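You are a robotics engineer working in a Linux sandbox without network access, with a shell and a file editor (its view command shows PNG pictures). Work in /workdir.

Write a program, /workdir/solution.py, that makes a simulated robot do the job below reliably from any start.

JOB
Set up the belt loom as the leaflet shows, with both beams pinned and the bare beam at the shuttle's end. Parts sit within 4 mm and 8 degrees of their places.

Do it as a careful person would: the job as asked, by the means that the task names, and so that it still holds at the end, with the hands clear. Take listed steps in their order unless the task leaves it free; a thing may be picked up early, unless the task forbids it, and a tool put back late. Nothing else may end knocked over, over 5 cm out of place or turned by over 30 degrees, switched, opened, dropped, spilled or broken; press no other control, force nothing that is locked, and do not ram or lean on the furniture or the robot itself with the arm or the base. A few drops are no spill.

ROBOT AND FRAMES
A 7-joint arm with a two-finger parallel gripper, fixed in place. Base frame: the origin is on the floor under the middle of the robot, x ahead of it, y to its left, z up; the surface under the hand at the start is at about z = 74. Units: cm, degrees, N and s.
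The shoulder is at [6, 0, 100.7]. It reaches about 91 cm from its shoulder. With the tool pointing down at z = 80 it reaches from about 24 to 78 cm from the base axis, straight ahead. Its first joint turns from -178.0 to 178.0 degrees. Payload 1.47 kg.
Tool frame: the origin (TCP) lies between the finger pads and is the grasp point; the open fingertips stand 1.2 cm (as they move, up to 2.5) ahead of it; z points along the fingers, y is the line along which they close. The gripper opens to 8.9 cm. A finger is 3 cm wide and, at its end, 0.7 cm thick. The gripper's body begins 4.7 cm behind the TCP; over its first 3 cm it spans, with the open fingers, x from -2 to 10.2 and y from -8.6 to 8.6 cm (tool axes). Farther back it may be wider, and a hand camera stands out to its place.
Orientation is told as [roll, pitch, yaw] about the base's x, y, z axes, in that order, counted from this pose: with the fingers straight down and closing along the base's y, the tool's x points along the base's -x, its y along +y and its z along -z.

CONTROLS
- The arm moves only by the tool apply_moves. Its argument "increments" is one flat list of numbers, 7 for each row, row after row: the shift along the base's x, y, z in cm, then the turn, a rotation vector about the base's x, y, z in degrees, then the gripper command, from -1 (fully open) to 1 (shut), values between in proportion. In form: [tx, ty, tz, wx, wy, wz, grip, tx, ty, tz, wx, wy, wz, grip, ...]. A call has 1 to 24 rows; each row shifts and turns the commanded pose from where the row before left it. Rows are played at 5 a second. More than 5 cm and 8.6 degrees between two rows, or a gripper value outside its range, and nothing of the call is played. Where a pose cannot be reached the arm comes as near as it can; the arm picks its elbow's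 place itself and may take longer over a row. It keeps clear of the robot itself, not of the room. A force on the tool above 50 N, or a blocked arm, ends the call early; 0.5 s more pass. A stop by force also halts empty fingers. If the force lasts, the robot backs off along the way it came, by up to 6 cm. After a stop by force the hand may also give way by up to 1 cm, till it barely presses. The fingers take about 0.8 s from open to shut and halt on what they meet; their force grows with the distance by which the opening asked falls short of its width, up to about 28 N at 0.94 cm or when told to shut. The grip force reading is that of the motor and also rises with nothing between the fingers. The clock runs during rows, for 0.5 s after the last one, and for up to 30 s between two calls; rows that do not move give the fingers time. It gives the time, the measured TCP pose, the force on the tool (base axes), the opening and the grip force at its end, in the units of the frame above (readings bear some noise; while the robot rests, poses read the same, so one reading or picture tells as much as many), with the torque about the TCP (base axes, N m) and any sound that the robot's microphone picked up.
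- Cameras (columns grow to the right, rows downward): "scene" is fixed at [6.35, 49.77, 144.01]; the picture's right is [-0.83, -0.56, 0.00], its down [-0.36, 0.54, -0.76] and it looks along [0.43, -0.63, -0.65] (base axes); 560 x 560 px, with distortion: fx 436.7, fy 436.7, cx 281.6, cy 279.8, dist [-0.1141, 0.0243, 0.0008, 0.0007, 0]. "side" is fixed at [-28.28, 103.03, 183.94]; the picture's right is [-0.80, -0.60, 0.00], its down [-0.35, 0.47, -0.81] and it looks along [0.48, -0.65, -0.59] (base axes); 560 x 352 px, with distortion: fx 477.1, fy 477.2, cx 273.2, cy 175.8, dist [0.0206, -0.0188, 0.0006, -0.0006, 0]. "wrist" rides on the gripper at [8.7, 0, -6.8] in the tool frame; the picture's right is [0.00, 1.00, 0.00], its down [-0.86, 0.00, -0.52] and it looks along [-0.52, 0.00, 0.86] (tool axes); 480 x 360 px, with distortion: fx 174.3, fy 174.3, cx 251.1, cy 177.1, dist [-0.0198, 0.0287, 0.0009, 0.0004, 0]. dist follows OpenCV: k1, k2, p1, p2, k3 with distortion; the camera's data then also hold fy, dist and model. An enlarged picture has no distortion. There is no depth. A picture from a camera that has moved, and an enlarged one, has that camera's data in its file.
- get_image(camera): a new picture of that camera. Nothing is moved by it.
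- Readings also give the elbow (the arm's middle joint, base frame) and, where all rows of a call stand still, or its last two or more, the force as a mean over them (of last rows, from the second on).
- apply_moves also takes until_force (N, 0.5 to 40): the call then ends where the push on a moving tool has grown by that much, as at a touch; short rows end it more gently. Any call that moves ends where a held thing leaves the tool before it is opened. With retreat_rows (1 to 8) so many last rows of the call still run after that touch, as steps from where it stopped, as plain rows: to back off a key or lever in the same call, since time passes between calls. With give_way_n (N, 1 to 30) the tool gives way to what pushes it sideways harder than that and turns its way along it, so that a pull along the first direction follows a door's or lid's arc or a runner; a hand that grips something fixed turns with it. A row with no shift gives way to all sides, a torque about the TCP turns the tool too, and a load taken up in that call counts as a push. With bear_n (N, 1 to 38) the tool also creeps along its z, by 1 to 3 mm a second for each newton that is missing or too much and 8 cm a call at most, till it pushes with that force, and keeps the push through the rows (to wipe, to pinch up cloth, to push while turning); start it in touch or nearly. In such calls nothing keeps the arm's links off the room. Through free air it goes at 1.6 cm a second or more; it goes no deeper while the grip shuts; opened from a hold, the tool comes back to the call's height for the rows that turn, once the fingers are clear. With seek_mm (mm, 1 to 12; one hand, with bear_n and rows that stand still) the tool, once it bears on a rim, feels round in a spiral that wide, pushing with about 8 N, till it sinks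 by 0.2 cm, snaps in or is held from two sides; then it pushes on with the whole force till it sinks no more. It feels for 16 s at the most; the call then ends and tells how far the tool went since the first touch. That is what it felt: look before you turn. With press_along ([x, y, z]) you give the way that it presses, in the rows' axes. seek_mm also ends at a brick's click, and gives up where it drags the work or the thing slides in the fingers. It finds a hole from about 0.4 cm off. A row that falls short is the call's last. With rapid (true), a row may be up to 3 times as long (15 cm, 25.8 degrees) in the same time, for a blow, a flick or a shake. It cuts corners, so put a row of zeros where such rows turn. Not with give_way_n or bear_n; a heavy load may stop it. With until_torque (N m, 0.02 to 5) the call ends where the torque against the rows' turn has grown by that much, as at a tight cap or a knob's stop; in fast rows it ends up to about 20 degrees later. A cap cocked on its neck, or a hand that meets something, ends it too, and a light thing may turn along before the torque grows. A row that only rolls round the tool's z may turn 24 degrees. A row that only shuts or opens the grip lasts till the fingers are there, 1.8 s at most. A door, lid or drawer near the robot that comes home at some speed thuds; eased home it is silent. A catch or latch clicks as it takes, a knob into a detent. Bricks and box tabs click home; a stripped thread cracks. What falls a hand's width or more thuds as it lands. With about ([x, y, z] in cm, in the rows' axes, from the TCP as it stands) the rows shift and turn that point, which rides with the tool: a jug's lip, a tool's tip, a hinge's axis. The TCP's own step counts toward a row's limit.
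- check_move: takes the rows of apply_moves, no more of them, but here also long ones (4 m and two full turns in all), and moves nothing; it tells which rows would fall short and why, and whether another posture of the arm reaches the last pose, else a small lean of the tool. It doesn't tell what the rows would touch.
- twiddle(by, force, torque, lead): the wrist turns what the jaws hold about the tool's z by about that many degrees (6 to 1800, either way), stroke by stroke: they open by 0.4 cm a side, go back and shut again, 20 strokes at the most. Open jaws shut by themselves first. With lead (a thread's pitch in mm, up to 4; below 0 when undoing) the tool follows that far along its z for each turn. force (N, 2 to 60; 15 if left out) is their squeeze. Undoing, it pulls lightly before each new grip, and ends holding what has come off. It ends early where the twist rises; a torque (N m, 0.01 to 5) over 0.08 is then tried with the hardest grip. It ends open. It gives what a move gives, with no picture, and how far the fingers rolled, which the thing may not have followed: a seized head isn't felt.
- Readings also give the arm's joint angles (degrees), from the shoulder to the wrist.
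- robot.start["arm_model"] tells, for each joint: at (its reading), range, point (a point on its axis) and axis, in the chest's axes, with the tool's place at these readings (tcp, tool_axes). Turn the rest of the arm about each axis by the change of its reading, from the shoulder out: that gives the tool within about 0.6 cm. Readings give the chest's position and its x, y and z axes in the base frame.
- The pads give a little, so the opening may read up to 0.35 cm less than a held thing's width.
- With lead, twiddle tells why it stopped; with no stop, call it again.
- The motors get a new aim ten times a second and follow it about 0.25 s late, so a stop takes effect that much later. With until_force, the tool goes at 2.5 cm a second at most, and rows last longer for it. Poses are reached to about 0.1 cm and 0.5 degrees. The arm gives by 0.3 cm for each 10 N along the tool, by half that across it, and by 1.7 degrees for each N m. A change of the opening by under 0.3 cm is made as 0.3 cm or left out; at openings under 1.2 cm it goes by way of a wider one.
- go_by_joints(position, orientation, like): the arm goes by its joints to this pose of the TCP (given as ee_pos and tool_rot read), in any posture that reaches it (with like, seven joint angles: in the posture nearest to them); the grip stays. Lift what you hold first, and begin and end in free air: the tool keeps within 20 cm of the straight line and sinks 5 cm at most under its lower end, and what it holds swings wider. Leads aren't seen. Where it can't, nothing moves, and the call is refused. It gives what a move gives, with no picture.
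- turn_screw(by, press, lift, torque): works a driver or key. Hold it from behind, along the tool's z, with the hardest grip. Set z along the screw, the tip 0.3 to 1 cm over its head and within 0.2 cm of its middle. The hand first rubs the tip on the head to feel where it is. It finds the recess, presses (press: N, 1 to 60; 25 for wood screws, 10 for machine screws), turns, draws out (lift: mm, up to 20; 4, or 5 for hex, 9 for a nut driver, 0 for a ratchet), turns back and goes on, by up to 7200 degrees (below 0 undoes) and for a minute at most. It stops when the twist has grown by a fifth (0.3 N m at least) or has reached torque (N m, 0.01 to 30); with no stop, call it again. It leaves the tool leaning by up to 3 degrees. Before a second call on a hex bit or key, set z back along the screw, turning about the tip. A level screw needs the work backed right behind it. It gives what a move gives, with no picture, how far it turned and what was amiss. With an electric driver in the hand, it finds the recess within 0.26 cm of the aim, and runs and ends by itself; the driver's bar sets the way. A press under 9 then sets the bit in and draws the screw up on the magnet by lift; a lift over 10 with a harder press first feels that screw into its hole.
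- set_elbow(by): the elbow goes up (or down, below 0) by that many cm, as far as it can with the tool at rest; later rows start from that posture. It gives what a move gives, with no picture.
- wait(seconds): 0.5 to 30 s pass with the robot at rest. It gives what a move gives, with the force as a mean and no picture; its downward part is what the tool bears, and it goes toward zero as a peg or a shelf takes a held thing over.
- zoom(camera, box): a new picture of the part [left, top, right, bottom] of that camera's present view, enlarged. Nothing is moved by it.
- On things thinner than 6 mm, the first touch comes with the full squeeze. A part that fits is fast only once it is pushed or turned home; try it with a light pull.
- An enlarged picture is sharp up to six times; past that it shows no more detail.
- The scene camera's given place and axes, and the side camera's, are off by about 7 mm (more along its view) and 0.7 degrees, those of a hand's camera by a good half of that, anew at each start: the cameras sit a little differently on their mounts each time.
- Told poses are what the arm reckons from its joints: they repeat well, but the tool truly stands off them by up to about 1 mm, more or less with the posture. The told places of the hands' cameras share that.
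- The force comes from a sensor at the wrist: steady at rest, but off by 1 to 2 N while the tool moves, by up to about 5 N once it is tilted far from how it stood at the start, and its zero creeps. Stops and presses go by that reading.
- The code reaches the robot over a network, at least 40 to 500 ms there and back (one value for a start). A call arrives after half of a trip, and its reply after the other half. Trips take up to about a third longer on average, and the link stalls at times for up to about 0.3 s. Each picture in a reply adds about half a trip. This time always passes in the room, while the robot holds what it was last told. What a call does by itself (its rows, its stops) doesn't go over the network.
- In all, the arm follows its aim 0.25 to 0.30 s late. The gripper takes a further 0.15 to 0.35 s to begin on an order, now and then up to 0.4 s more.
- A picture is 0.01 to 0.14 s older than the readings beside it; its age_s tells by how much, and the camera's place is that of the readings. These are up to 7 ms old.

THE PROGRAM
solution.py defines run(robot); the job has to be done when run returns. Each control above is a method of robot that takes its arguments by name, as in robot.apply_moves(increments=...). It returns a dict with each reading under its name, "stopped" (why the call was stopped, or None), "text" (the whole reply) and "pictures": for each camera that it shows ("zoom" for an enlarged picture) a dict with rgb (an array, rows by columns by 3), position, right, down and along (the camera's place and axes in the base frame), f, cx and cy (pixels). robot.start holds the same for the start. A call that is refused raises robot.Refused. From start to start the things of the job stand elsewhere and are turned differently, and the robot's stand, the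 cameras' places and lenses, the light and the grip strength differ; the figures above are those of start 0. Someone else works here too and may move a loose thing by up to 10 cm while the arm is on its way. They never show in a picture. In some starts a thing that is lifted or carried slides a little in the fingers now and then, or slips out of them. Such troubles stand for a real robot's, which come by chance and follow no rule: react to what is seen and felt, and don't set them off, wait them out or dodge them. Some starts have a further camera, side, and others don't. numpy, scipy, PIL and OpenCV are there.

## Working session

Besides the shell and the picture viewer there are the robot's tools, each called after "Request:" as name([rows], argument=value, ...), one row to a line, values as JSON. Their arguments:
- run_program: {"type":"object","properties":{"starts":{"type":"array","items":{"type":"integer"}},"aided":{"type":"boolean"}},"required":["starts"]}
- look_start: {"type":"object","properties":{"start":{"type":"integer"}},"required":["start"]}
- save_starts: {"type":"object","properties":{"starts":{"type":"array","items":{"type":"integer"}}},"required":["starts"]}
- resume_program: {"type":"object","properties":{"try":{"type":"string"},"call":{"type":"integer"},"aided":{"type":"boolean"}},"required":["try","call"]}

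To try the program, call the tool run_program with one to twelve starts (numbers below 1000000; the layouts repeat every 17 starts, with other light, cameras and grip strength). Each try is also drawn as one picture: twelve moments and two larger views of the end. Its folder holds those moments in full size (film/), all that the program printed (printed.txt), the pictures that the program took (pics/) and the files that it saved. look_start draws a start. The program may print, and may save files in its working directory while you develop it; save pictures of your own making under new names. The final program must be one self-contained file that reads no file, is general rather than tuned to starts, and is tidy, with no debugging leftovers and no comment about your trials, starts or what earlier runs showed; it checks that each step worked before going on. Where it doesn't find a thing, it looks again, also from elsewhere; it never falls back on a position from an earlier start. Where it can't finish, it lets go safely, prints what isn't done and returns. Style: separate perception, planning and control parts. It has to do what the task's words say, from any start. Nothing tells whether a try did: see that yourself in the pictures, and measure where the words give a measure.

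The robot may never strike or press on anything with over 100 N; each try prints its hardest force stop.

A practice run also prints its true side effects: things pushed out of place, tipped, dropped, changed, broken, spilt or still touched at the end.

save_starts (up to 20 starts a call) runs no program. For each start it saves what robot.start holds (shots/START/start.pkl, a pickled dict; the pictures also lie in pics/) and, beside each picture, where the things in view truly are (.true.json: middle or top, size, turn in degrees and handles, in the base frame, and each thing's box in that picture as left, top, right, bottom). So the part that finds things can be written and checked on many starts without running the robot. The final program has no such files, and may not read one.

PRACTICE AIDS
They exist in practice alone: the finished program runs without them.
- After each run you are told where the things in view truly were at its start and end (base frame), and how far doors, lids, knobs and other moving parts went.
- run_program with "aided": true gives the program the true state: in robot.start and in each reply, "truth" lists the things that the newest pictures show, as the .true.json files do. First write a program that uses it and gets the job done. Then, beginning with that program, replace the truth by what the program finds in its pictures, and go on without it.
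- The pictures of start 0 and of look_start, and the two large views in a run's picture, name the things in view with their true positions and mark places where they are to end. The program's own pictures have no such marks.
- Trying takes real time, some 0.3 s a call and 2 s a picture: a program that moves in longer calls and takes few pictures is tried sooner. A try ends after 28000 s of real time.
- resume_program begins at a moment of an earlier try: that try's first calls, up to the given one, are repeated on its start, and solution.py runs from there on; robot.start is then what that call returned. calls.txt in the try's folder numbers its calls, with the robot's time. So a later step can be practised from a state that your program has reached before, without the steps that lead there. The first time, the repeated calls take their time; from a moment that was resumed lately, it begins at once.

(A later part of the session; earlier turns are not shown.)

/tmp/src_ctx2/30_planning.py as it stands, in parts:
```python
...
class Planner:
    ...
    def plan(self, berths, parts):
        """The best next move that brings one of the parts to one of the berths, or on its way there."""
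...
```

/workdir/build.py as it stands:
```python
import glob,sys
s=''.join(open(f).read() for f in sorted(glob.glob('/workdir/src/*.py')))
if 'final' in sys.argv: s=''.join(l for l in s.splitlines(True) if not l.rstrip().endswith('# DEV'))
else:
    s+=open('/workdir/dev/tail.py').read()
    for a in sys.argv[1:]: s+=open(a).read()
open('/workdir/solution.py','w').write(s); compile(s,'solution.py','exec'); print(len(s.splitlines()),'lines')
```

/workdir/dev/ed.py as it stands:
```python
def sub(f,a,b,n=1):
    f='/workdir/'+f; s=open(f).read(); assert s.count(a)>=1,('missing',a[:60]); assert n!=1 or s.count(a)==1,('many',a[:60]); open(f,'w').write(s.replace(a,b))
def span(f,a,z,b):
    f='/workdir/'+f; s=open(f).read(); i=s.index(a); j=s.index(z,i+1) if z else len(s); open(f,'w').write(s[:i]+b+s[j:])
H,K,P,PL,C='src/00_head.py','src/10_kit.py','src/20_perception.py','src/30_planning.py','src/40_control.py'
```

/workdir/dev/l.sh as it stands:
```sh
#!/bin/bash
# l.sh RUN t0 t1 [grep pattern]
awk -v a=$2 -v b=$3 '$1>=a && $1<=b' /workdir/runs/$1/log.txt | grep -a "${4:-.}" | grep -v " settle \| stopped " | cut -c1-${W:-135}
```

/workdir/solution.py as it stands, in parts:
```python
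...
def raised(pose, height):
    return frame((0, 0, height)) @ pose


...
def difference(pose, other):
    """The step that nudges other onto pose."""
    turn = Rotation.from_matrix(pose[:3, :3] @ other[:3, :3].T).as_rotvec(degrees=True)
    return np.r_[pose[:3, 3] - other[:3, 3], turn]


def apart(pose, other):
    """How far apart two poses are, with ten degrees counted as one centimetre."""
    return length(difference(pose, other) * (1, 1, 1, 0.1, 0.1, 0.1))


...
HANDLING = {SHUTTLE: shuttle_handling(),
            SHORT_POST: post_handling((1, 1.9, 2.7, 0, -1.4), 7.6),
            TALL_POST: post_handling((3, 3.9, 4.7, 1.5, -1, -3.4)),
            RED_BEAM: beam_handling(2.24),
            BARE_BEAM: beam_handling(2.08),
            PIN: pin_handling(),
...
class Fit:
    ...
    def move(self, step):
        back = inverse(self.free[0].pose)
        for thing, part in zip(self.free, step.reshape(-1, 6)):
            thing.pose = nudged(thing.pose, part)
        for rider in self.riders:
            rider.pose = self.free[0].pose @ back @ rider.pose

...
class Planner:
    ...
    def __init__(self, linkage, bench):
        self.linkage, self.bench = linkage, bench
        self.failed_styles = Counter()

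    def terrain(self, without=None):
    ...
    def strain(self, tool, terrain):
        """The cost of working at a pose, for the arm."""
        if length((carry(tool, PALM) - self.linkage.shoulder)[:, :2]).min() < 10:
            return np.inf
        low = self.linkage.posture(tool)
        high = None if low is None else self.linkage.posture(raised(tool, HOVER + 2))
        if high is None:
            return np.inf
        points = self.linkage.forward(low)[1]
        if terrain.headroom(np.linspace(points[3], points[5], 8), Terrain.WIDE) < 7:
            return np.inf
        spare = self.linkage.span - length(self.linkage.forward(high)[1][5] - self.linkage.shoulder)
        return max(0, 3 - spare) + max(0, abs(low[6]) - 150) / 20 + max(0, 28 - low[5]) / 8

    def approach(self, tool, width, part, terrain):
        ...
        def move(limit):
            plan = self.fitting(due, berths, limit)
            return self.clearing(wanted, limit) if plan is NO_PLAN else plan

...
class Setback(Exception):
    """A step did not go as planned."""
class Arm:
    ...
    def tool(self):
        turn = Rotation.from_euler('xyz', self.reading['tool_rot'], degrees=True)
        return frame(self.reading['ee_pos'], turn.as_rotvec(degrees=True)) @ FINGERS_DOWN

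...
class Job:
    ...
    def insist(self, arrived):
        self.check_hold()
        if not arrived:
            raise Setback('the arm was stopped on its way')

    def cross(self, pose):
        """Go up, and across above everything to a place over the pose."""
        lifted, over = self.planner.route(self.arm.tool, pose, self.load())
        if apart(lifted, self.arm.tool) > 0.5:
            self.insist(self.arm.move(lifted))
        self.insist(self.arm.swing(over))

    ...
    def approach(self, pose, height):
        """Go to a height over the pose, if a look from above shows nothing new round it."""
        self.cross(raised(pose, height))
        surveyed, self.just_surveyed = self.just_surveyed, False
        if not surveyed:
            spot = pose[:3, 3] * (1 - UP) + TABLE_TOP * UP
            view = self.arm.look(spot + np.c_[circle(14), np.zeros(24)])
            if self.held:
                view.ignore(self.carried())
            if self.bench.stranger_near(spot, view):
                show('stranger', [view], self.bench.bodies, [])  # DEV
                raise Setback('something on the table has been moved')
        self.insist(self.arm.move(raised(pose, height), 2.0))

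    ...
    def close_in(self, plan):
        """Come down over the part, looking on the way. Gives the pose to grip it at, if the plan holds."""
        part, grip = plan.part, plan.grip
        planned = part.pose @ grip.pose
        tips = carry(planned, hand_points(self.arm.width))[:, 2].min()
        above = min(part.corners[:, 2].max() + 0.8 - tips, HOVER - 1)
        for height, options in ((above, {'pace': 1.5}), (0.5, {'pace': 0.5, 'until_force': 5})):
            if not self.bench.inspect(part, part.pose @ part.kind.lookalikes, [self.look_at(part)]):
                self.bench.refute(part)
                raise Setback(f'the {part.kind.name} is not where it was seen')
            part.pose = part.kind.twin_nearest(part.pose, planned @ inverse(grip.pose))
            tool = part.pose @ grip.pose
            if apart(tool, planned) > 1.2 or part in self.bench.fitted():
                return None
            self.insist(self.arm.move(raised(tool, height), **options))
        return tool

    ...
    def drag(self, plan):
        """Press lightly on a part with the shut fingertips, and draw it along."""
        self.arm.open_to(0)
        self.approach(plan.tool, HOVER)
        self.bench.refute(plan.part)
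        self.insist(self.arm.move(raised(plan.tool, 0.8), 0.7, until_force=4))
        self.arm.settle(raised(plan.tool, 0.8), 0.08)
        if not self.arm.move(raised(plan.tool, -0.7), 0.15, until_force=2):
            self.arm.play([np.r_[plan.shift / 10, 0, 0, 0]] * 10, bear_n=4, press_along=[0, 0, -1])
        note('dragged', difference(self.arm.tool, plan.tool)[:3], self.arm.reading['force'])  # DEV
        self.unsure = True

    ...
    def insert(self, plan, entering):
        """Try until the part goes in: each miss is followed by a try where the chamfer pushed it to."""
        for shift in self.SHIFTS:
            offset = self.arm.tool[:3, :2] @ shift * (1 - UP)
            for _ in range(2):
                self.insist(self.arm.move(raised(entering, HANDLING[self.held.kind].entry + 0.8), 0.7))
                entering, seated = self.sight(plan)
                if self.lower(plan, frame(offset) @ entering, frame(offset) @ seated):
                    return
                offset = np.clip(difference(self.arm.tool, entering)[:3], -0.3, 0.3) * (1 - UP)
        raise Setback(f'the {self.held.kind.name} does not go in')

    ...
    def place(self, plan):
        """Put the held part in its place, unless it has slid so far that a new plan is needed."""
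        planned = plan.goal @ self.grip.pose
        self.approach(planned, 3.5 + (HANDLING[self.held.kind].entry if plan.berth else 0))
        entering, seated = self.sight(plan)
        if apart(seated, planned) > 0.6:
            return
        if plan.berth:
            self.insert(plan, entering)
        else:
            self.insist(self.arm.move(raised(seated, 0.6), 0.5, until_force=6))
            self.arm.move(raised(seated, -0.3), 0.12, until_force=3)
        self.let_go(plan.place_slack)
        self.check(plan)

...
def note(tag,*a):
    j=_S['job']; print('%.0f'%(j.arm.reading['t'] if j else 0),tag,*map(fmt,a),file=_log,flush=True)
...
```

```bash
cd /workdir && W=150 dev/l.sh 038_start76 1690 1800 '.' | grep -v -e guess -e spot -e "^[0-9]* base" -e truth-held | head -44; echo ...; W=150 dev/l.sh 038_start76 2394 2430 '.' | grep -v -e guess -e spot -e "^[0-9]* base" -e truth-held | head -24; grep -E "entered|lowered" runs/038_start76/log.txt | cut -c1-70 | sed -n 5,28p
```

```text
1690 detour 1
1692 detour 0
1694 stranger 0.00
1696 held (0.02 0.02 0.07 -0.00 0.00 -0.03) 0.68 (-0.29 0.51 3.45) 0.80
1696 held (0.02 0.02 0.07 -0.00 0.00 -0.03) 0.68 (-0.30 0.52 3.63) 0.80
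1696 inspect bare beam [36.00 -19.01 81.01|0.1 -14.0 -92.3] (-0.01 -0.02 0.01 -1.89 -42.33 -174.87) 0.72 0.74
1696 show 10 inspect
1696 show 11 sight
1696 sight (0.51 0.17 9.99 -1.67 3.13 -0.00) (0.03 0.35 2.46)
1696 ==== plan pin 4.17 [26.56 -19.75 94.50|179.9 30.0 -152.3] [25.55 -19.39 84.35|179.8 33.5 -167.3] None 2.00 True
1700 detour 3
1700 detour 2
1700 detour 1
1700 detour 0
1702 detour 0
1703 detour 1
1703 detour 0
1704 detour 0
1705 detour 2
1705 detour 1
1705 detour 0
1707 detour 0
1708 detour 1
1708 detour 0
1710 detour 0
1711 stranger 0.00
1712 held (-0.02 -0.01 -0.02 -0.04 0.02 0.05) 0.81 (-0.01 -0.04 0.01) 0.81
1712 inspect bare beam [36.05 -18.98 81.00|0.1 -13.6 -92.3] (0.02 0.00 -0.02 0.44 -0.05 0.05) 0.68 0.70
1712 show 12 inspect
1712 show 13 sight
1712 sight (0.49 0.19 14.63 -1.16 3.35 14.51) (0.05 0.34 2.44)
1715 held (-0.00 0.02 -0.01 -0.06 0.11 0.00) 0.82 (-0.00 -0.01 0.30) 0.82
1715 inspect bare beam [36.03 -19.00 81.01|0.1 -13.7 -92.3] (0.01 0.00 -0.00 -0.17 0.02 -0.01) 0.68 0.69
1715 show 14 inspect
1715 show 15 sight
1715 sight (0.46 0.16 13.97 -0.92 2.92 13.33) (0.06 0.35 2.44)
1739 entered True (0.79 -0.56 13.31) (-0.10 0.80 -0.60)
1739 inspect bare beam [36.03 -19.01 81.02|0.1 -14.5 -92.3] (0.00 -0.02 0.02 -0.78 0.09 -0.03) 0.75 0.76
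1739 show 16 inspect
1762 lowered (0.85 -0.21 13.31) (0.00 0.80 -0.60)
1763 held (-0.01 -0.01 0.00 -0.14 0.03 0.13) 0.81 (-0.03 0.01 0.27) 0.81
1763 inspect bare beam [36.05 -19.00 81.01|0.2 -13.6 -92.3] (-0.00 0.02 -0.02 0.94 -0.13 0.00) 0.69 0.70
1763 show 17 inspect
1763 show 18 sight
...
2394 kept ((loom  0.66) (leafl 0.78) (post  0.80) (pin r 0.71) (heddl 0.72) (short 0.52) (short 0.61) (short 0.57) (short 0.59) (shutt 0.43) (tall  0.
2394 show 56 survey
2394 ==== plan pin 4.25 [38.12 41.97 108.92|180.0 12.1 108.0] [25.62 -19.59 84.23|-179.3 33.9 -161.0] None 2.00 True
2394 detour 3
2401 detour 2
2403 detour 1
2405 detour 0
2408 held (0.06 -0.00 0.00 0.01 0.28 -0.01) 0.80 (0.10 -0.04 0.06) 0.81
2408 inspect bare beam [36.01 -19.01 81.00|0.2 -13.6 -92.3] (0.02 0.03 -0.03 0.81 -0.21 -0.01) 0.69 0.71
2408 show 57 inspect
2408 show 58 sight
2408 sight (0.06 0.02 10.11 -0.07 -0.10 -0.04) (0.06 0.38 2.41)
2413 held (0.01 -0.01 0.02 0.03 -0.02 -0.01) 0.80 (0.01 0.02 -0.05) 0.80
2413 inspect bare beam [35.98 -19.04 80.99|0.1 -14.1 -92.3] (-0.02 -0.01 0.00 -0.44 0.16 -0.04) 0.73 0.74
2413 show 59 inspect
2413 show 60 sight
2413 sight (-0.07 0.34 7.67 -0.29 0.24 -0.15) (0.04 0.39 2.44)
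2419 entered True (0.06 -0.05 6.46) (0.00 0.70 -1.10)
2419 inspect bare beam [35.96 -19.03 81.03|0.1 -14.4 -92.3] (-0.02 0.00 0.05 -0.28 0.03 0.00) 0.78 0.79
2419 show 61 inspect
2426 lowered (-0.00 -0.00 1.16) (0.40 0.60 -0.90)
2429 truth brass pin (28.20 -18.80 79.70) -89.00 1
2429 inspect pin [28.22 -18.81 79.69|1.0 -0.0 -116.2] (0.06 0.02 -1.17 -1.50 0.09 135.04) 0.58 0.69
2429 show 62 inspect
1833 entered True (0.73 -0.60 13.32) (0.20 0.70 -0.50)
1855 lowered (0.79 -0.25 13.32) (0.20 0.80 -0.50)
1880 entered True (0.50 -0.28 13.32) (0.30 0.60 -0.50)
1902 lowered (0.56 0.08 13.32) (0.30 0.50 -0.60)
1926 entered True (0.86 -0.55 13.32) (0.20 0.50 -0.50)
1949 lowered (0.92 -0.19 13.32) (0.30 0.40 -0.60)
1973 entered True (0.50 -0.27 13.32) (0.30 0.30 -0.70)
1995 lowered (0.56 0.08 13.32) (0.20 0.10 -0.60)
2020 entered True (0.65 -0.64 13.32) (0.10 0.10 -0.60)
2042 lowered (0.71 -0.29 13.32) (0.00 0.10 -0.60)
2066 entered True (0.50 -0.28 13.32) (0.10 0.20 -0.70)
2089 lowered (0.57 0.08 13.32) (-0.10 0.10 -0.70)
2113 entered True (0.97 -0.50 13.32) (0.00 0.50 -0.50)
2135 lowered (1.03 -0.15 13.32) (0.00 0.30 -0.50)
2160 entered True (0.51 -0.28 13.32) (-0.10 0.30 -0.30)
2182 lowered (0.57 0.08 13.32) (0.00 0.40 -0.30)
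2206 entered True (0.85 -0.67 13.32) (0.10 0.30 -0.30)
2229 lowered (0.91 -0.32 13.32) (0.00 0.50 -0.50)
2253 entered True (0.51 -0.28 13.33) (0.00 0.50 -0.50)
2276 lowered (0.57 0.08 13.33) (-0.10 0.50 -0.70)
2300 entered True (0.77 -0.49 13.32) (0.00 0.60 -0.80)
2322 lowered (0.83 -0.14 13.32) (-0.10 0.40 -0.90)
2347 entered True (0.51 -0.28 13.33) (-0.10 0.40 -0.90)
2369 lowered (0.57 0.07 13.33) (-0.10 0.40 -0.90)
```

```bash
cd /workdir && cat > /tmp/e.py <<'E'
exec(open('/workdir/dev/ed.py').read())
sub(PL,'''        self.failed_styles = Counter()
''','''        self.failed_styles, self.missed_poses = Counter(), []
''')
sub(PL,'''        return max(0, 3 - spare) + max(0, abs(low[6]) - 150) / 20 + max(0, 28 - low[5]) / 8
''','''        misses = sum(max(0, 5 - apart(raised(pose, tool[2, 3] - pose[2, 3]), tool)) for pose in self.missed_poses)
        return max(0, 3 - spare) + max(0, abs(low[6]) - 150) / 20 + max(0, 28 - low[5]) / 8 + 2 * misses
''')
sub(C,'''    def cross(self, pose):''','''    def reach(self, pose, pace, **options):
        """Go straight to a pose for work, making sure that the tool gets there."""
        self.insist(self.arm.move(pose, pace, **options))
        if apart(pose, self.arm.tool) > 1:
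            self.planner.missed_poses.append(pose)
            raise Setback('the arm fell short of a pose')
        if apart(pose, self.arm.tool) > 0.4: note('short', difference(self.arm.tool, pose))  # DEV

    def cross(self, pose):''')
sub(C,"self.insist(self.arm.move(raised(pose, height), 2.0))","self.reach(raised(pose, height), 2.0)")
sub(C,"self.insist(self.arm.move(raised(tool, height), **options))","self.reach(raised(tool, height), **options)")
sub(C,"self.insist(self.arm.move(raised(plan.tool, 0.8), 0.7, until_force=4))","self.reach(raised(plan.tool, 0.8), 0.7, until_force=4)")
sub(C,"self.insist(self.arm.move(raised(entering, HANDLING[self.held.kind].entry + 0.8), 0.7))","self.reach(raised(entering, HANDLING[self.held.kind].entry + 0.8), 0.7)")
sub(C,"self.insist(self.arm.move(raised(seated, 0.6), 0.5, until_force=6))","self.reach(raised(seated, 0.6), 0.5, until_force=6)")
E
python3 /tmp/e.py && python3 build.py final && python3 -c "
import os; os.chdir('/tmp'); exec(open('/workdir/solution.py').read())" && grep -n -E "note\(|show\(|DEV|_log" solution.py; awk 'length>120' solution.py | wc -l; python3 dev/t3.py 8 | cut -c1-200; rm -rf keep/src_039; cp -r src keep/src_039; df -h /workdir | tail -1; du -sh runs
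```

```text
2165 lines
1
8 shu0.3 sho0.0 sho0.7 sho0.0 sho3.5 tal1.2 tal0.0 red0.0 bar0.0 pin0.0 pin0.0 hed0.0 5.0s
/dev/vda        252G  2.8G   79G   4% /
1.4G	runs
```

Request:
run_program(starts=[100,101,102,103,104,105,106,107,108,109])

```text
start 100: the program ran to its end; ended at 580 s after 424 calls; force stops 0; side effects: none; picture: runs/039_start100/film.png
truly, at the start (base frame, cm): loom base middle [43.7, 10.0, 75.3], turned 29.0 degrees; short post middle [33.1, 34.6, 77.8], turned -4.0 degrees; short post middle [60.9, 30.2, 77.8], turned -31.0 degrees; short post middle [27.3, 34.5, 77.8], turned 91.0 degrees; short post middle [38.8, 45.9, 77.8], turned -137.0 degrees; tall post middle [53.9, 37.7, 80.8], turned -90.0 degrees; tall post middle [53.9, 31.7, 80.8], turned -90.0 degrees; red warp beam middle [51.6, -11.3, 75.2], turned -80.0 degrees; bare beam middle [48.2, -17.8, 75.2], turned -87.0 degrees; heddle rod middle [42.9, -26.0, 77.9], turned -100.0 degrees; brass pin middle [39.3, -29.4, 78.9], turned -100.0 degrees; brass pin middle [45.2, -30.4, 78.9], turned -100.0 degrees; weaving shuttle middle [40.4, 36.4, 75.2], turned -3.0 degrees; post rack middle [50.9, 37.7, 75.3], turned -90.0 degrees; leaflet middle [75.1, 5.7, 87.3], turned -93.0 degrees
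truly, at the end (base frame, cm): loom base middle [43.1, 9.9, 75.3], turned 29.0 degrees; short post middle [29.0, 7.6, 78.8], turned 29.0 degrees; short post middle [52.5, 20.7, 78.8], turned 29.0 degrees; short post middle [33.7, -0.8, 78.8], turned 29.0 degrees; short post middle [57.2, 12.3, 78.8], turned 29.0 degrees; tall post middle [38.6, 12.9, 80.8], turned -151.0 degrees; tall post middle [43.3, 4.5, 80.8], turned 29.0 degrees; red warp beam middle [31.3, 3.4, 81.0], turned -151.0 degrees; bare beam middle [55.0, 16.4, 81.0], turned 29.0 degrees; heddle rod middle [41.0, 8.7, 84.8], turned 29.0 degrees; brass pin middle [35.0, -3.5, 79.7], turned 134.0 degrees; brass pin middle [58.8, 9.7, 79.7], turned -97.0 degrees; weaving shuttle middle [48.0, 12.6, 77.2], turned -151.0 degrees; leaflet middle [75.1, 5.7, 87.3], turned -93.0 degrees; pin rack middle [42.7, -27.5, 75.8], turned -100.0 degrees; post rack middle [50.9, 37.7, 75.3], turned -90.0 degrees

start 101: the program ran to its end; ended at 583 s after 439 calls; force stops 0; side effects: none; picture: runs/039_start101/film.png
truly, at the start (base frame, cm): loom base middle [57.6, -0.4, 75.3], turned -82.0 degrees; short post middle [50.3, 42.3, 77.8], turned -51.0 degrees; short post middle [72.7, -4.2, 77.8], turned -108.0 degrees; short post middle [74.1, 17.5, 77.8], turned 67.0 degrees; short post middle [76.7, 27.7, 77.8], turned 172.0 degrees; tall post middle [63.4, 28.8, 80.8], turned -91.0 degrees; tall post middle [63.3, 22.8, 80.8], turned -91.0 degrees; red warp beam middle [62.1, -22.1, 75.2], turned -91.0 degrees; bare beam middle [55.9, -27.8, 75.2], turned -84.0 degrees; heddle rod middle [54.1, -36.4, 77.9], turned -80.0 degrees; brass pin middle [51.9, -40.9, 78.9],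 turned -80.0 degrees; brass pin middle [57.7, -39.8, 78.9], turned -80.0 degrees; weaving shuttle middle [41.6, 22.9, 75.2], turned 117.0 degrees; post rack middle [60.4, 28.9, 75.3], turned -91.0 degrees
truly, at the end (base frame, cm): loom base middle [57.5, -0.5, 75.3], turned -82.0 degrees; short post middle [50.9, 12.2, 78.8], turned -82.0 degrees; short post middle [60.4, 13.6, 78.8], turned -82.0 degrees; short post middle [64.2, -13.2, 78.8], turned 98.0 degrees; short post middle [54.6, -14.5, 78.8], turned -80.0 degrees; tall post middle [52.4, 1.3, 80.8], turned -83.0 degrees; tall post middle [61.9, 2.6, 80.8], turned -82.0 degrees; red warp beam middle [55.7, 12.9, 81.0], turned -82.0 degrees; bare beam middle [59.4, -13.9, 81.0], turned 98.0 degrees; heddle rod middle [57.1, 2.0, 84.8], turned 98.0 degrees; brass pin middle [47.9, 11.9, 79.7], turned 96.0 degrees; brass pin middle [51.7, -15.0, 79.7], turned 130.0 degrees; weaving shuttle middle [58.3, -5.9, 77.2], turned 98.0 degrees; leaflet middle [88.8, -5.4, 87.3], turned -93.0 degrees; pin rack middle [54.3, -37.9, 75.8], turned -80.0 degrees; post rack middle [60.4, 28.9, 75.3], turned -91.0 degrees

start 102: the program ran to its end; ended at 631 s after 447 calls; force stops 0; side effects: none; picture: runs/039_start102/film.png
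truly, at the start (base frame, cm): loom base middle [48.2, -12.5, 75.3], turned 174.0 degrees; short post middle [43.8, 20.3, 77.8], turned 157.0 degrees; short post middle [69.0, 25.5, 77.8], turned -108.0 degrees; short post middle [69.9, -2.7, 77.8], turned 130.0 degrees; short post middle [62.6, 26.9, 77.8], turned 83.0 degrees; tall post middle [61.3, 10.0, 80.8], turned -90.0 degrees; tall post middle [61.3, 4.0, 80.8], turned -90.0 degrees; red warp beam middle [55.1, -31.5, 75.2], turned -93.0 degrees; bare beam middle [67.0, -37.6, 75.2], turned -90.0 degrees; heddle rod middle [42.6, -47.4, 77.9], turned -75.0 degrees; brass pin middle [40.8, -52.0, 78.9], turned -75.0 degrees; brass pin middle [46.6, -50.4, 78.9], turned -75.0 degrees; weaving shuttle middle [40.2, 10.5, 75.2], turned -103.0 degrees; post rack middle [58.3, 10.0, 75.3], turned -90.0 degrees
truly, at the end (base frame, cm): loom base middle [48.2, -12.5, 75.3], turned 174.0 degrees; short post middle [34.3, -15.7, 78.8], turned -6.0 degrees; short post middle [35.3, -6.2, 78.8], turned 174.0 degrees; short post middle [61.1, -18.7, 78.8], turned -6.0 degrees; short post middle [62.1, -9.2, 78.8], turned -6.0 degrees; tall post middle [50.2, -17.5, 80.8], turned -7.0 degrees; tall post middle [51.2, -7.9, 80.8], turned -6.0 degrees; red warp beam middle [61.6, -14.0, 81.0], turned 174.0 degrees; bare beam middle [34.8, -11.0, 81.0], turned 174.0 degrees; heddle rod middle [50.8, -12.7, 84.8], turned -6.0 degrees; brass pin middle [62.4, -6.2, 79.7], turned 137.0 degrees; brass pin middle [35.6, -3.2, 79.7], turned 38.0 degrees; weaving shuttle middle [42.8, -12.0, 77.2], turned 173.0 degrees; pin rack middle [43.0, -48.8, 75.8], turned -75.0 degrees; post rack middle [58.3, 10.0, 75.3], turned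 -90.0 degrees; leaflet middle [83.7, 0.5, 87.3], turned -92.0 degrees

start 103: the program ran to its end; ended at 922 s after 533 calls; force stops 0; side effects: none; picture: runs/039_start103/film.png
truly, at the start (base frame, cm): loom base middle [45.0, -1.3, 75.3], turned -177.0 degrees; short post middle [42.5, 13.9, 77.8], turned 151.0 degrees; short post middle [60.3, 28.0, 77.8], turned -178.0 degrees; short post middle [39.1, 24.3, 77.8], turned -74.0 degrees; short post middle [50.0, 49.5, 77.8], turned 147.0 degrees; tall post middle [53.0, 30.0, 80.8], turned -99.0 degrees; tall post middle [52.0, 24.1, 80.8], turned -99.0 degrees; red warp beam middle [39.0, -15.3, 75.2], turned -95.0 degrees; bare beam middle [51.1, -21.9, 75.2], turned -81.0 degrees; heddle rod middle [60.1, -32.7, 77.9], turned -98.0 degrees; brass pin middle [56.5, -36.2, 78.9], turned -98.0 degrees; brass pin middle [62.5, -37.1, 78.9], turned -98.0 degrees; weaving shuttle middle [37.4, 41.0, 75.2], turned 40.0 degrees; post rack middle [50.0, 30.5, 75.3], turned -99.0 degrees
truly, at the end (base frame, cm): loom base middle [45.0, -1.1, 75.3], turned -178.0 degrees; short post middle [58.3, 4.2, 78.8], turned 2.0 degrees; short post middle [31.7, -6.5, 78.8], turned 2.0 degrees; short post middle [58.7, -5.4, 78.8], turned 2.0 degrees; short post middle [31.3, 3.2, 78.8], turned -178.0 degrees; tall post middle [47.4, 3.8, 80.8], turned 2.0 degrees; tall post middle [47.7, -5.8, 80.8], turned -178.0 degrees; red warp beam middle [58.6, -0.6, 81.0], turned 2.0 degrees; bare beam middle [31.5, -1.6, 81.0], turned 2.0 degrees; heddle rod middle [47.5, -1.1, 84.8], turned 2.0 degrees; brass pin middle [58.3, 7.2, 79.7], turned 67.0 degrees; brass pin middle [31.2, 6.2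, 79.7], turned 168.0 degrees; weaving shuttle middle [39.6, -1.3, 77.2], turned -178.0 degrees; pin rack middle [59.9, -34.2, 75.8], turned -98.0 degrees; leaflet middle [77.6, 7.2, 87.3], turned -84.0 degrees; post rack middle [50.0, 30.5, 75.3], turned -99.0 degrees

start 104: the program ran to its end; ended at 749 s after 434 calls; force stops 0; side effects: none; picture: runs/039_start104/film.png
truly, at the start (base frame, cm): loom base middle [45.5, -11.7, 75.3], turned 5.0 degrees; short post middle [63.1, 3.2, 77.8], turned -31.0 degrees; short post middle [69.5, 4.9, 77.8], turned -35.0 degrees; short post middle [56.8, 35.3, 77.8], turned -62.0 degrees; short post middle [46.1, 34.4, 77.8], turned -129.0 degrees; tall post middle [60.5, 16.2, 80.8], turned -85.0 degrees; tall post middle [61.0, 10.2, 80.8], turned -85.0 degrees; red warp beam middle [50.0, -27.7, 75.2], turned 104.0 degrees; bare beam middle [51.2, -37.4, 75.2], turned -92.0 degrees; heddle rod middle [47.3, -46.0, 77.9], turned -75.0 degrees; brass pin middle [45.5, -50.7, 78.9], turned -75.0 degrees; brass pin middle [51.3, -49.1, 78.9], turned -75.0 degrees; weaving shuttle middle [38.4, 15.3, 75.2], turned -4.0 degrees; post rack middle [57.5, 15.9, 75.3], turned -85.0 degrees
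truly, at the end (base frame, cm): loom base middle [45.5, -11.8, 75.3], turned 5.0 degrees; short post middle [58.4, -5.7, 78.8], turned 7.0 degrees; short post middle [59.4, -15.3, 78.8], turned -175.0 degrees; short post middle [31.6, -8.3, 78.8], turned -175.0 degrees; short post middle [32.5, -17.9, 78.8], turned -175.0 degrees; tall post middle [43.5, -16.9, 80.8], turned -175.0 degrees; tall post middle [42.6, -7.3, 80.8], turned -175.0 degrees; red warp beam middle [32.1, -13.2, 81.0], turned -175.0 degrees; bare beam middle [58.9, -10.6, 81.0], turned -175.0 degrees; heddle rod middle [43.0, -12.0, 84.8], turned 6.0 degrees; brass pin middle [32.8, -21.0, 79.7], turned -39.0 degrees; brass pin middle [59.6, -18.3, 79.7], turned -34.0 degrees; weaving shuttle middle [51.0, -11.3, 77.2], turned -175.0 degrees; pin rack middle [47.7, -47.5, 75.8], turned -75.0 degrees; post rack middle [57.5, 15.9, 75.3], turned -85.0 degrees; leaflet middle [84.2, -4.9, 87.3], turned -86.0 degrees

start 105: the program ran to its end; ended at 602 s after 443 calls; force stops 0; side effects: none; picture: runs/039_start105/film.png
truly, at the start (base frame, cm): loom base middle [48.5, 3.0, 75.3], turned 11.0 degrees; short post middle [66.8, 26.1, 77.8], turned -36.0 degrees; short post middle [43.4, 19.1, 77.8], turned 66.0 degrees; short post middle [65.2, 18.8, 77.8], turned 15.0 degrees; short post middle [68.3, 43.3, 77.8], turned 37.0 degrees; tall post middle [59.1, 31.1, 80.8], turned -93.0 degrees; tall post middle [58.8, 25.1, 80.8], turned -93.0 degrees; red warp beam middle [55.5, -12.8, 75.2], turned -90.0 degrees; bare beam middle [60.4, -17.6, 75.2], turned -90.0 degrees; heddle rod middle [67.7, -32.0, 77.9], turned -107.0 degrees; brass pin middle [63.6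, -34.9, 78.9], turned -107.0 degrees; brass pin middle [69.4, -36.7, 78.9], turned -107.0 degrees; weaving shuttle middle [40.0, 41.1, 75.2], turned 116.0 degrees; post rack middle [56.1, 31.2, 75.3], turned -93.0 degrees
truly, at the end (base frame, cm): loom base middle [47.7, 3.2, 75.3], turned 11.0 degrees; short post middle [61.9, 1.0, 78.8], turned 11.0 degrees; short post middle [33.5, 5.3, 78.8], turned -169.0 degrees; short post middle [35.4, -4.1, 78.8], turned 12.0 degrees; short post middle [60.1, 10.5, 78.8], turned 11.0 degrees; tall post middle [46.1, -2.1, 80.8], turned 11.0 degrees; tall post middle [44.4, 7.4, 80.8], turned 11.0 degrees; red warp beam middle [34.4, 0.6, 81.0], turned 11.0 degrees; bare beam middle [61.0, 5.7, 81.0], turned -169.0 degrees; heddle rod middle [45.3, 2.6, 84.8], turned -169.0 degrees; brass pin middle [36.0, -7.1, 79.7], turned -50.0 degrees; brass pin middle [62.6, -2.0, 79.7], turned -134.0 degrees; weaving shuttle middle [53.2, 4.2, 77.2], turned -169.0 degrees; leaflet middle [83.8, 7.0, 87.3], turned -93.0 degrees; pin rack middle [67.2, -33.4, 75.8], turned -107.0 degrees; post rack middle [56.1, 31.2, 75.3], turned -93.0 degrees

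start 106: the program ran to its end; ended at 787 s after 557 calls; force stops 0; side effects: none; picture: runs/039_start106/film.png
truly, at the start (base frame, cm): loom base middle [48.4, 5.2, 75.3], turned -5.0 degrees; short post middle [61.1, 47.6, 77.8], turned -160.0 degrees; short post middle [42.2, 39.5, 77.8], turned 6.0 degrees; short post middle [46.8, 44.6, 77.8], turned 84.0 degrees; short post middle [63.4, 43.2, 77.8], turned -178.0 degrees; tall post middle [56.6, 29.8, 80.8], turned -99.0 degrees; tall post middle [55.7, 23.8, 80.8], turned -99.0 degrees; red warp beam middle [60.0, -8.8, 75.2], turned -89.0 degrees; bare beam middle [51.3, -14.1, 75.2], turned -90.0 degrees; heddle rod middle [63.0, -29.5, 77.9], turned -96.0 degrees; brass pin middle [59.6, -33.1, 78.9], turned -96.0 degrees; brass pin middle [65.5, -33.8, 78.9], turned -96.0 degrees; weaving shuttle middle [39.4, 27.7, 75.2], turned 150.0 degrees; post rack middle [53.6, 30.2, 75.3], turned -99.0 degrees
truly, at the end (base frame, cm): loom base middle [47.9, 4.9, 75.3], turned -5.0 degrees; short post middle [61.7, 8.6, 78.8], turned -5.0 degrees; short post middle [34.0, 1.3, 78.8], turned -5.0 degrees; short post middle [34.9, 10.8, 78.8], turned 175.0 degrees; short post middle [60.9, -1.0, 78.8], turned 175.0 degrees; tall post middle [45.8, 9.9, 80.8], turned 175.0 degrees; tall post middle [45.0, 0.4, 80.8], turned -5.0 degrees; red warp beam middle [34.5, 6.1, 81.0], turned -5.0 degrees; bare beam middle [61.3, 3.6, 81.0], turned -5.0 degrees; heddle rod middle [45.4, 5.2, 84.8], turned 175.0 degrees; brass pin middle [33.8, -1.6, 79.7], turned 137.0 degrees; brass pin middle [60.6, -4.1, 79.7], turned 80.0 degrees; weaving shuttle middle [53.4, 4.3, 77.2],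 turned -5.0 degrees; pin rack middle [62.8, -31.0, 75.8], turned -96.0 degrees; post rack middle [53.6, 30.2, 75.3], turned -99.0 degrees; leaflet middle [89.4, 1.6, 87.3], turned -90.0 degrees

start 107: the program ran to its end; ended at 639 s after 444 calls; force stops 0; side effects: none; picture: runs/039_start107/film.png
truly, at the start (base frame, cm): loom base middle [54.8, -4.4, 75.3], turned -88.0 degrees; short post middle [71.5, 24.3, 77.8], turned -131.0 degrees; short post middle [43.2, 32.4, 77.8], turned 72.0 degrees; short post middle [33.2, 12.8, 77.8], turned -148.0 degrees; short post middle [65.3, 16.2, 77.8], turned -55.0 degrees; tall post middle [58.9, 25.7, 80.8], turned -93.0 degrees; tall post middle [58.6, 19.7, 80.8], turned -93.0 degrees; red warp beam middle [40.5, -26.5, 75.2], turned -87.0 degrees; bare beam middle [55.1, -31.9, 75.2], turned -91.0 degrees; heddle rod middle [56.2, -40.2, 77.9], turned -81.0 degrees; brass pin middle [53.8, -44.7, 78.9], turned -81.0 degrees; brass pin middle [59.8, -43.7, 78.9], turned -81.0 degrees; weaving shuttle middle [33.4, -4.2, 75.2], turned -15.0 degrees; post rack middle [55.9, 25.8, 75.3], turned -93.0 degrees
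truly, at the end (base frame, cm): loom base middle [54.7, -4.5, 75.3], turned -87.0 degrees; short post middle [60.1, -17.8, 78.8], turned -88.0 degrees; short post middle [49.3, 8.8, 78.8], turned 92.0 degrees; short post middle [58.9, 9.2, 78.8], turned -87.0 degrees; short post middle [50.5, -18.2, 78.8], turned -88.0 degrees; tall post middle [59.4, -1.7, 80.8], turned -88.0 degrees; tall post middle [49.8, -2.2, 80.8], turned -86.0 degrees; red warp beam middle [54.1, 9.0, 81.0], turned 92.0 degrees; bare beam middle [55.4, -18.0, 81.0], turned 92.0 degrees; heddle rod middle [54.5, -2.0, 84.8], turned -87.0 degrees; brass pin middle [46.3, 8.7, 79.7], turned 166.0 degrees; brass pin middle [47.6, -18.2, 79.7], turned 47.0 degrees; weaving shuttle middle [55.0, -10.0, 77.2], turned -88.0 degrees; leaflet middle [81.9, -3.9, 87.3], turned -101.0 degrees; pin rack middle [56.4, -41.7, 75.8], turned -81.0 degrees; post rack middle [55.9, 25.8, 75.3], turned -93.0 degrees

start 108: the program ran to its end; ended at 590 s after 475 calls; force stops 0; side effects: none; picture: runs/039_start108/film.png
truly, at the start (base frame, cm): loom base middle [50.6, 6.7, 75.3], turned -91.0 degrees; short post middle [69.4, 35.9, 77.8], turned -82.0 degrees; short post middle [63.9, 13.2, 77.8], turned 150.0 degrees; short post middle [41.3, 33.3, 77.8], turned 51.0 degrees; short post middle [34.5, 15.1, 77.8], turned 139.0 degrees; tall post middle [55.0, 34.0, 80.8], turned -90.0 degrees; tall post middle [55.0, 28.0, 80.8], turned -90.0 degrees; red warp beam middle [53.1, -14.3, 75.2], turned -83.0 degrees; bare beam middle [48.0, -20.9, 75.2], turned -88.0 degrees; heddle rod middle [44.7, -29.1, 77.9], turned -83.0 degrees; brass pin middle [42.2, -33.4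, 78.9], turned -83.0 degrees; brass pin middle [48.1, -32.7, 78.9], turned -83.0 degrees; weaving shuttle middle [29.0, 28.1, 75.2], turned -124.0 degrees; post rack middle [52.0, 34.0, 75.3], turned -90.0 degrees; leaflet middle [77.1, 9.4, 87.3], turned -89.0 degrees
truly, at the end (base frame, cm): loom base middle [50.4, 5.8, 75.3], turned -90.0 degrees; short post middle [55.3, 19.3, 78.8], turned -90.0 degrees; short post middle [45.7, 19.3, 78.8], turned -90.0 degrees; short post middle [55.1, -7.7, 78.8], turned -90.0 degrees; short post middle [45.5, -7.6, 78.8], turned 89.0 degrees; tall post middle [55.3, 8.2, 80.8], turned 90.0 degrees; tall post middle [45.6, 8.3, 80.8], turned -91.0 degrees; red warp beam middle [50.5, 19.4, 81.0], turned -90.0 degrees; bare beam middle [50.3, -7.7, 81.0], turned -90.0 degrees; heddle rod middle [50.5, 8.3, 84.8], turned -91.0 degrees; brass pin middle [42.5, -7.6, 79.7], turned -144.0 degrees; brass pin middle [42.7, 19.4, 79.7], turned -113.0 degrees; weaving shuttle middle [50.5, 0.3, 77.2], turned -90.0 degrees; leaflet middle [77.1, 9.4, 87.3], turned -89.0 degrees; pin rack middle [44.9, -30.6, 75.8], turned -83.0 degrees; post rack middle [52.0, 34.0, 75.3], turned -90.0 degrees

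start 109: the program ran to its end; ended at 687 s after 519 calls; force stops 0; side effects: none; picture: runs/039_start109/film.png
truly, at the start (base frame, cm): loom base middle [50.3, -9.5, 75.3], turned -91.0 degrees; short post middle [60.1, 13.9, 77.8], turned -123.0 degrees; short post middle [25.1, -1.6, 77.8], turned -161.0 degrees; short post middle [30.9, -0.6, 77.8], turned 23.0 degrees; short post middle [61.5, 24.0, 77.8], turned -54.0 degrees; tall post middle [51.2, 22.9, 80.8], turned -100.0 degrees; tall post middle [50.1, 17.0, 80.8], turned -100.0 degrees; red warp beam middle [42.6, -31.6, 75.2], turned -97.0 degrees; bare beam middle [45.5, -39.2, 75.2], turned -99.0 degrees; heddle rod middle [58.8, -47.7, 77.9], turned -101.0 degrees; brass pin middle [55.1, -51.0, 78.9], turned -101.0 degrees; brass pin middle [61.0, -52.2, 78.9], turned -101.0 degrees; weaving shuttle middle [33.6, 22.0, 75.2], turned -123.0 degrees
truly, at the end (base frame, cm): loom base middle [50.3, -9.5, 75.3], turned -91.0 degrees; short post middle [54.9, -23.1, 78.8], turned -92.0 degrees; short post middle [45.2, -22.9, 78.8], turned -92.0 degrees; short post middle [55.4, 3.9, 78.8], turned 89.0 degrees; short post middle [45.9, 4.1, 78.8], turned -91.0 degrees; tall post middle [55.2, -7.1, 80.8], turned -90.0 degrees; tall post middle [45.6, -6.9, 80.8], turned -91.0 degrees; red warp beam middle [50.7, 4.1, 81.0], turned -91.0 degrees; bare beam middle [50.0, -23.0, 81.0], turned -92.0 degrees; heddle rod middle [50.3, -7.0, 84.8], turned 89.0 degrees; brass pin middle [42.9, 4.3, 79.7], turned -94.0 degrees; brass pin middle [42.2, -22.7, 79.7], turned 79.0 degrees; weaving shuttle middle [50.2, -15.1, 77.2], turned -91.0 degrees; leaflet middle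 [76.6, -6.8, 87.3], turned -83.0 degrees; pin rack middle [58.5, -49.2, 75.8], turned -101.0 degrees; post rack middle [48.2, 23.5, 75.3], turned -100.0 degrees
```

```bash
cd /workdir && ls runs | tail -12 && ls runs/039_start100 && cat runs/039_start100/printed.txt | head && md5sum solution.py && wc -l solution.py
```

```text
037_start77
038_start76
039_start100
039_start101
039_start102
039_start103
039_start104
039_start105
039_start106
039_start107
039_start108
039_start109
calls.txt
film
film.png
pics
printed.txt
solution.py
45eb6aeadd5f2f26a77e8906a781ba10  solution.py
2165 solution.py
```

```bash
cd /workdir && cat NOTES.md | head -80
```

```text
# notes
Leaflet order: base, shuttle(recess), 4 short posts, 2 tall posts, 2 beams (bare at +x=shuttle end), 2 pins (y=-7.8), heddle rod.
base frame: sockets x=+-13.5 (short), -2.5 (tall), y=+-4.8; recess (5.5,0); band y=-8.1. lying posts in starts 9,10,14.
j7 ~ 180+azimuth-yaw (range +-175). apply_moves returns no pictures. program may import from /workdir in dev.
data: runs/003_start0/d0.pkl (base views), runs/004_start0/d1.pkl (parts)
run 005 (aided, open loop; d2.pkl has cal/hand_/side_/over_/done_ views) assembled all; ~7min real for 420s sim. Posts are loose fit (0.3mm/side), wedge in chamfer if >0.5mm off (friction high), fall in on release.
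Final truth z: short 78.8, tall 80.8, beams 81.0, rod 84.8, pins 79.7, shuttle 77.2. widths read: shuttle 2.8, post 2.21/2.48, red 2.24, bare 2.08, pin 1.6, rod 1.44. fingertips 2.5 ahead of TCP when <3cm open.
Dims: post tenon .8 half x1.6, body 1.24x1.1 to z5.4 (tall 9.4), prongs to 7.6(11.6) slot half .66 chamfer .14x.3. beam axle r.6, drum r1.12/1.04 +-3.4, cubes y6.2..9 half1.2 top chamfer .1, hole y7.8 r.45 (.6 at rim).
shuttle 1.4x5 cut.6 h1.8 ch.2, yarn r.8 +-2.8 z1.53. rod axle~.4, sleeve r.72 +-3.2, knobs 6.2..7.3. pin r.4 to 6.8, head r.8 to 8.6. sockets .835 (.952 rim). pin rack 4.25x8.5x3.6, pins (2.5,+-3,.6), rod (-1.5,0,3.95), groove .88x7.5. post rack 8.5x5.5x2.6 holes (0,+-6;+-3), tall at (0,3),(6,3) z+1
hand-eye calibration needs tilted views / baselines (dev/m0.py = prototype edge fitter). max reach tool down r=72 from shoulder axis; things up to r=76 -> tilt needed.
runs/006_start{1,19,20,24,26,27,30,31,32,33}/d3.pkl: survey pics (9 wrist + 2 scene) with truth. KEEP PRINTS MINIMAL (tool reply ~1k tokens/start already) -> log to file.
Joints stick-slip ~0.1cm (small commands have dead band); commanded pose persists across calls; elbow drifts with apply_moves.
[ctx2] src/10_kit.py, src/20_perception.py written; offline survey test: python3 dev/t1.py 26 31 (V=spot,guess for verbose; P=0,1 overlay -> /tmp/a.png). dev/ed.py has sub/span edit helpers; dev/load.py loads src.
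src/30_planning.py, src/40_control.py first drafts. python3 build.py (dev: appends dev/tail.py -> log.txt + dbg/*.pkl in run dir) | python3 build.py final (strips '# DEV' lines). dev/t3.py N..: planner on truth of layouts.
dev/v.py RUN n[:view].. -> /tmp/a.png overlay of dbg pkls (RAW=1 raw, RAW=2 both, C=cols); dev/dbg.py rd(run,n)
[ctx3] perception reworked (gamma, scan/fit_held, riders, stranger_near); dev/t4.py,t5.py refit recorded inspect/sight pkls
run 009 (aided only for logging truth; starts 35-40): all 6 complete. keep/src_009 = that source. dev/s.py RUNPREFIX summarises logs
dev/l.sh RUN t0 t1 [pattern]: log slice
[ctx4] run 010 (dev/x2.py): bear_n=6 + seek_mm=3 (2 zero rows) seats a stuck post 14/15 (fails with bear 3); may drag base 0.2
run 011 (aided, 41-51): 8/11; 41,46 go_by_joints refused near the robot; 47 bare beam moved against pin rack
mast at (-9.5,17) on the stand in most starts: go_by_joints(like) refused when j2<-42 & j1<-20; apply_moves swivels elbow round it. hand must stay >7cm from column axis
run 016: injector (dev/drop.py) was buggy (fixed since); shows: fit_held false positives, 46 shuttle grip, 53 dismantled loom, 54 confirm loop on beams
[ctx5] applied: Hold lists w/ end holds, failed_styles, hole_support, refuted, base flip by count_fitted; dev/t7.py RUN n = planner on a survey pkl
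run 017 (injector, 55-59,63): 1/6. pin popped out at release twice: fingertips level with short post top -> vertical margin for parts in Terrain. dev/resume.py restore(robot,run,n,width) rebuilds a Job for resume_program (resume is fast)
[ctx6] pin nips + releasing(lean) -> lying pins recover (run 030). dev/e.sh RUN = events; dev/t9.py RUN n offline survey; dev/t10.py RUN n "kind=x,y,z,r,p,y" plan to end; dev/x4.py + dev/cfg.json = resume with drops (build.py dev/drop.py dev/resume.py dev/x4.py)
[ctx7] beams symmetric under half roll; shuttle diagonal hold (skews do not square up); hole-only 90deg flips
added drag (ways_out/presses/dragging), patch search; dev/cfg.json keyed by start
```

```bash
cd /workdir && for s in 100 101 102 103 104 105 106 107 108 109; do cmp solution.py runs/039_start$s/solution.py && echo -n "same "; wc -c < runs/039_start$s/printed.txt; ls runs/039_start$s/film | wc -l; ls runs/039_start$s/pics | wc -l;  done; ls runs/039_start100/film; ls runs/039_start100/pics | tail -8; tail -5 runs/039_start100/calls.txt | cut -c1-300
```

```text
same 0
12
278
same 0
12
278
same 0
12
278
same 0
12
348
same 0
12
278
same 0
12
300
same 0
12
376
same 0
12
290
same 0
12
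296
same 0
12
338
00_0s.png
01_23s.png
02_64s.png
03_93s.png
04_117s.png
05_151s.png
06_190s.png
07_237s.png
08_300s.png
09_390s.png
10_484s.png
11_580s.png
462_zoom.json
462_zoom.png
465_zoom.json
465_zoom.png
467_zoom.json
467_zoom.png
469_zoom.json
469_zoom.png
420 575.1 s zoom
421 577.4 s go_by_joints
422 577.6 s zoom
423 579.9 s go_by_joints
424 580.1 s zoom
```

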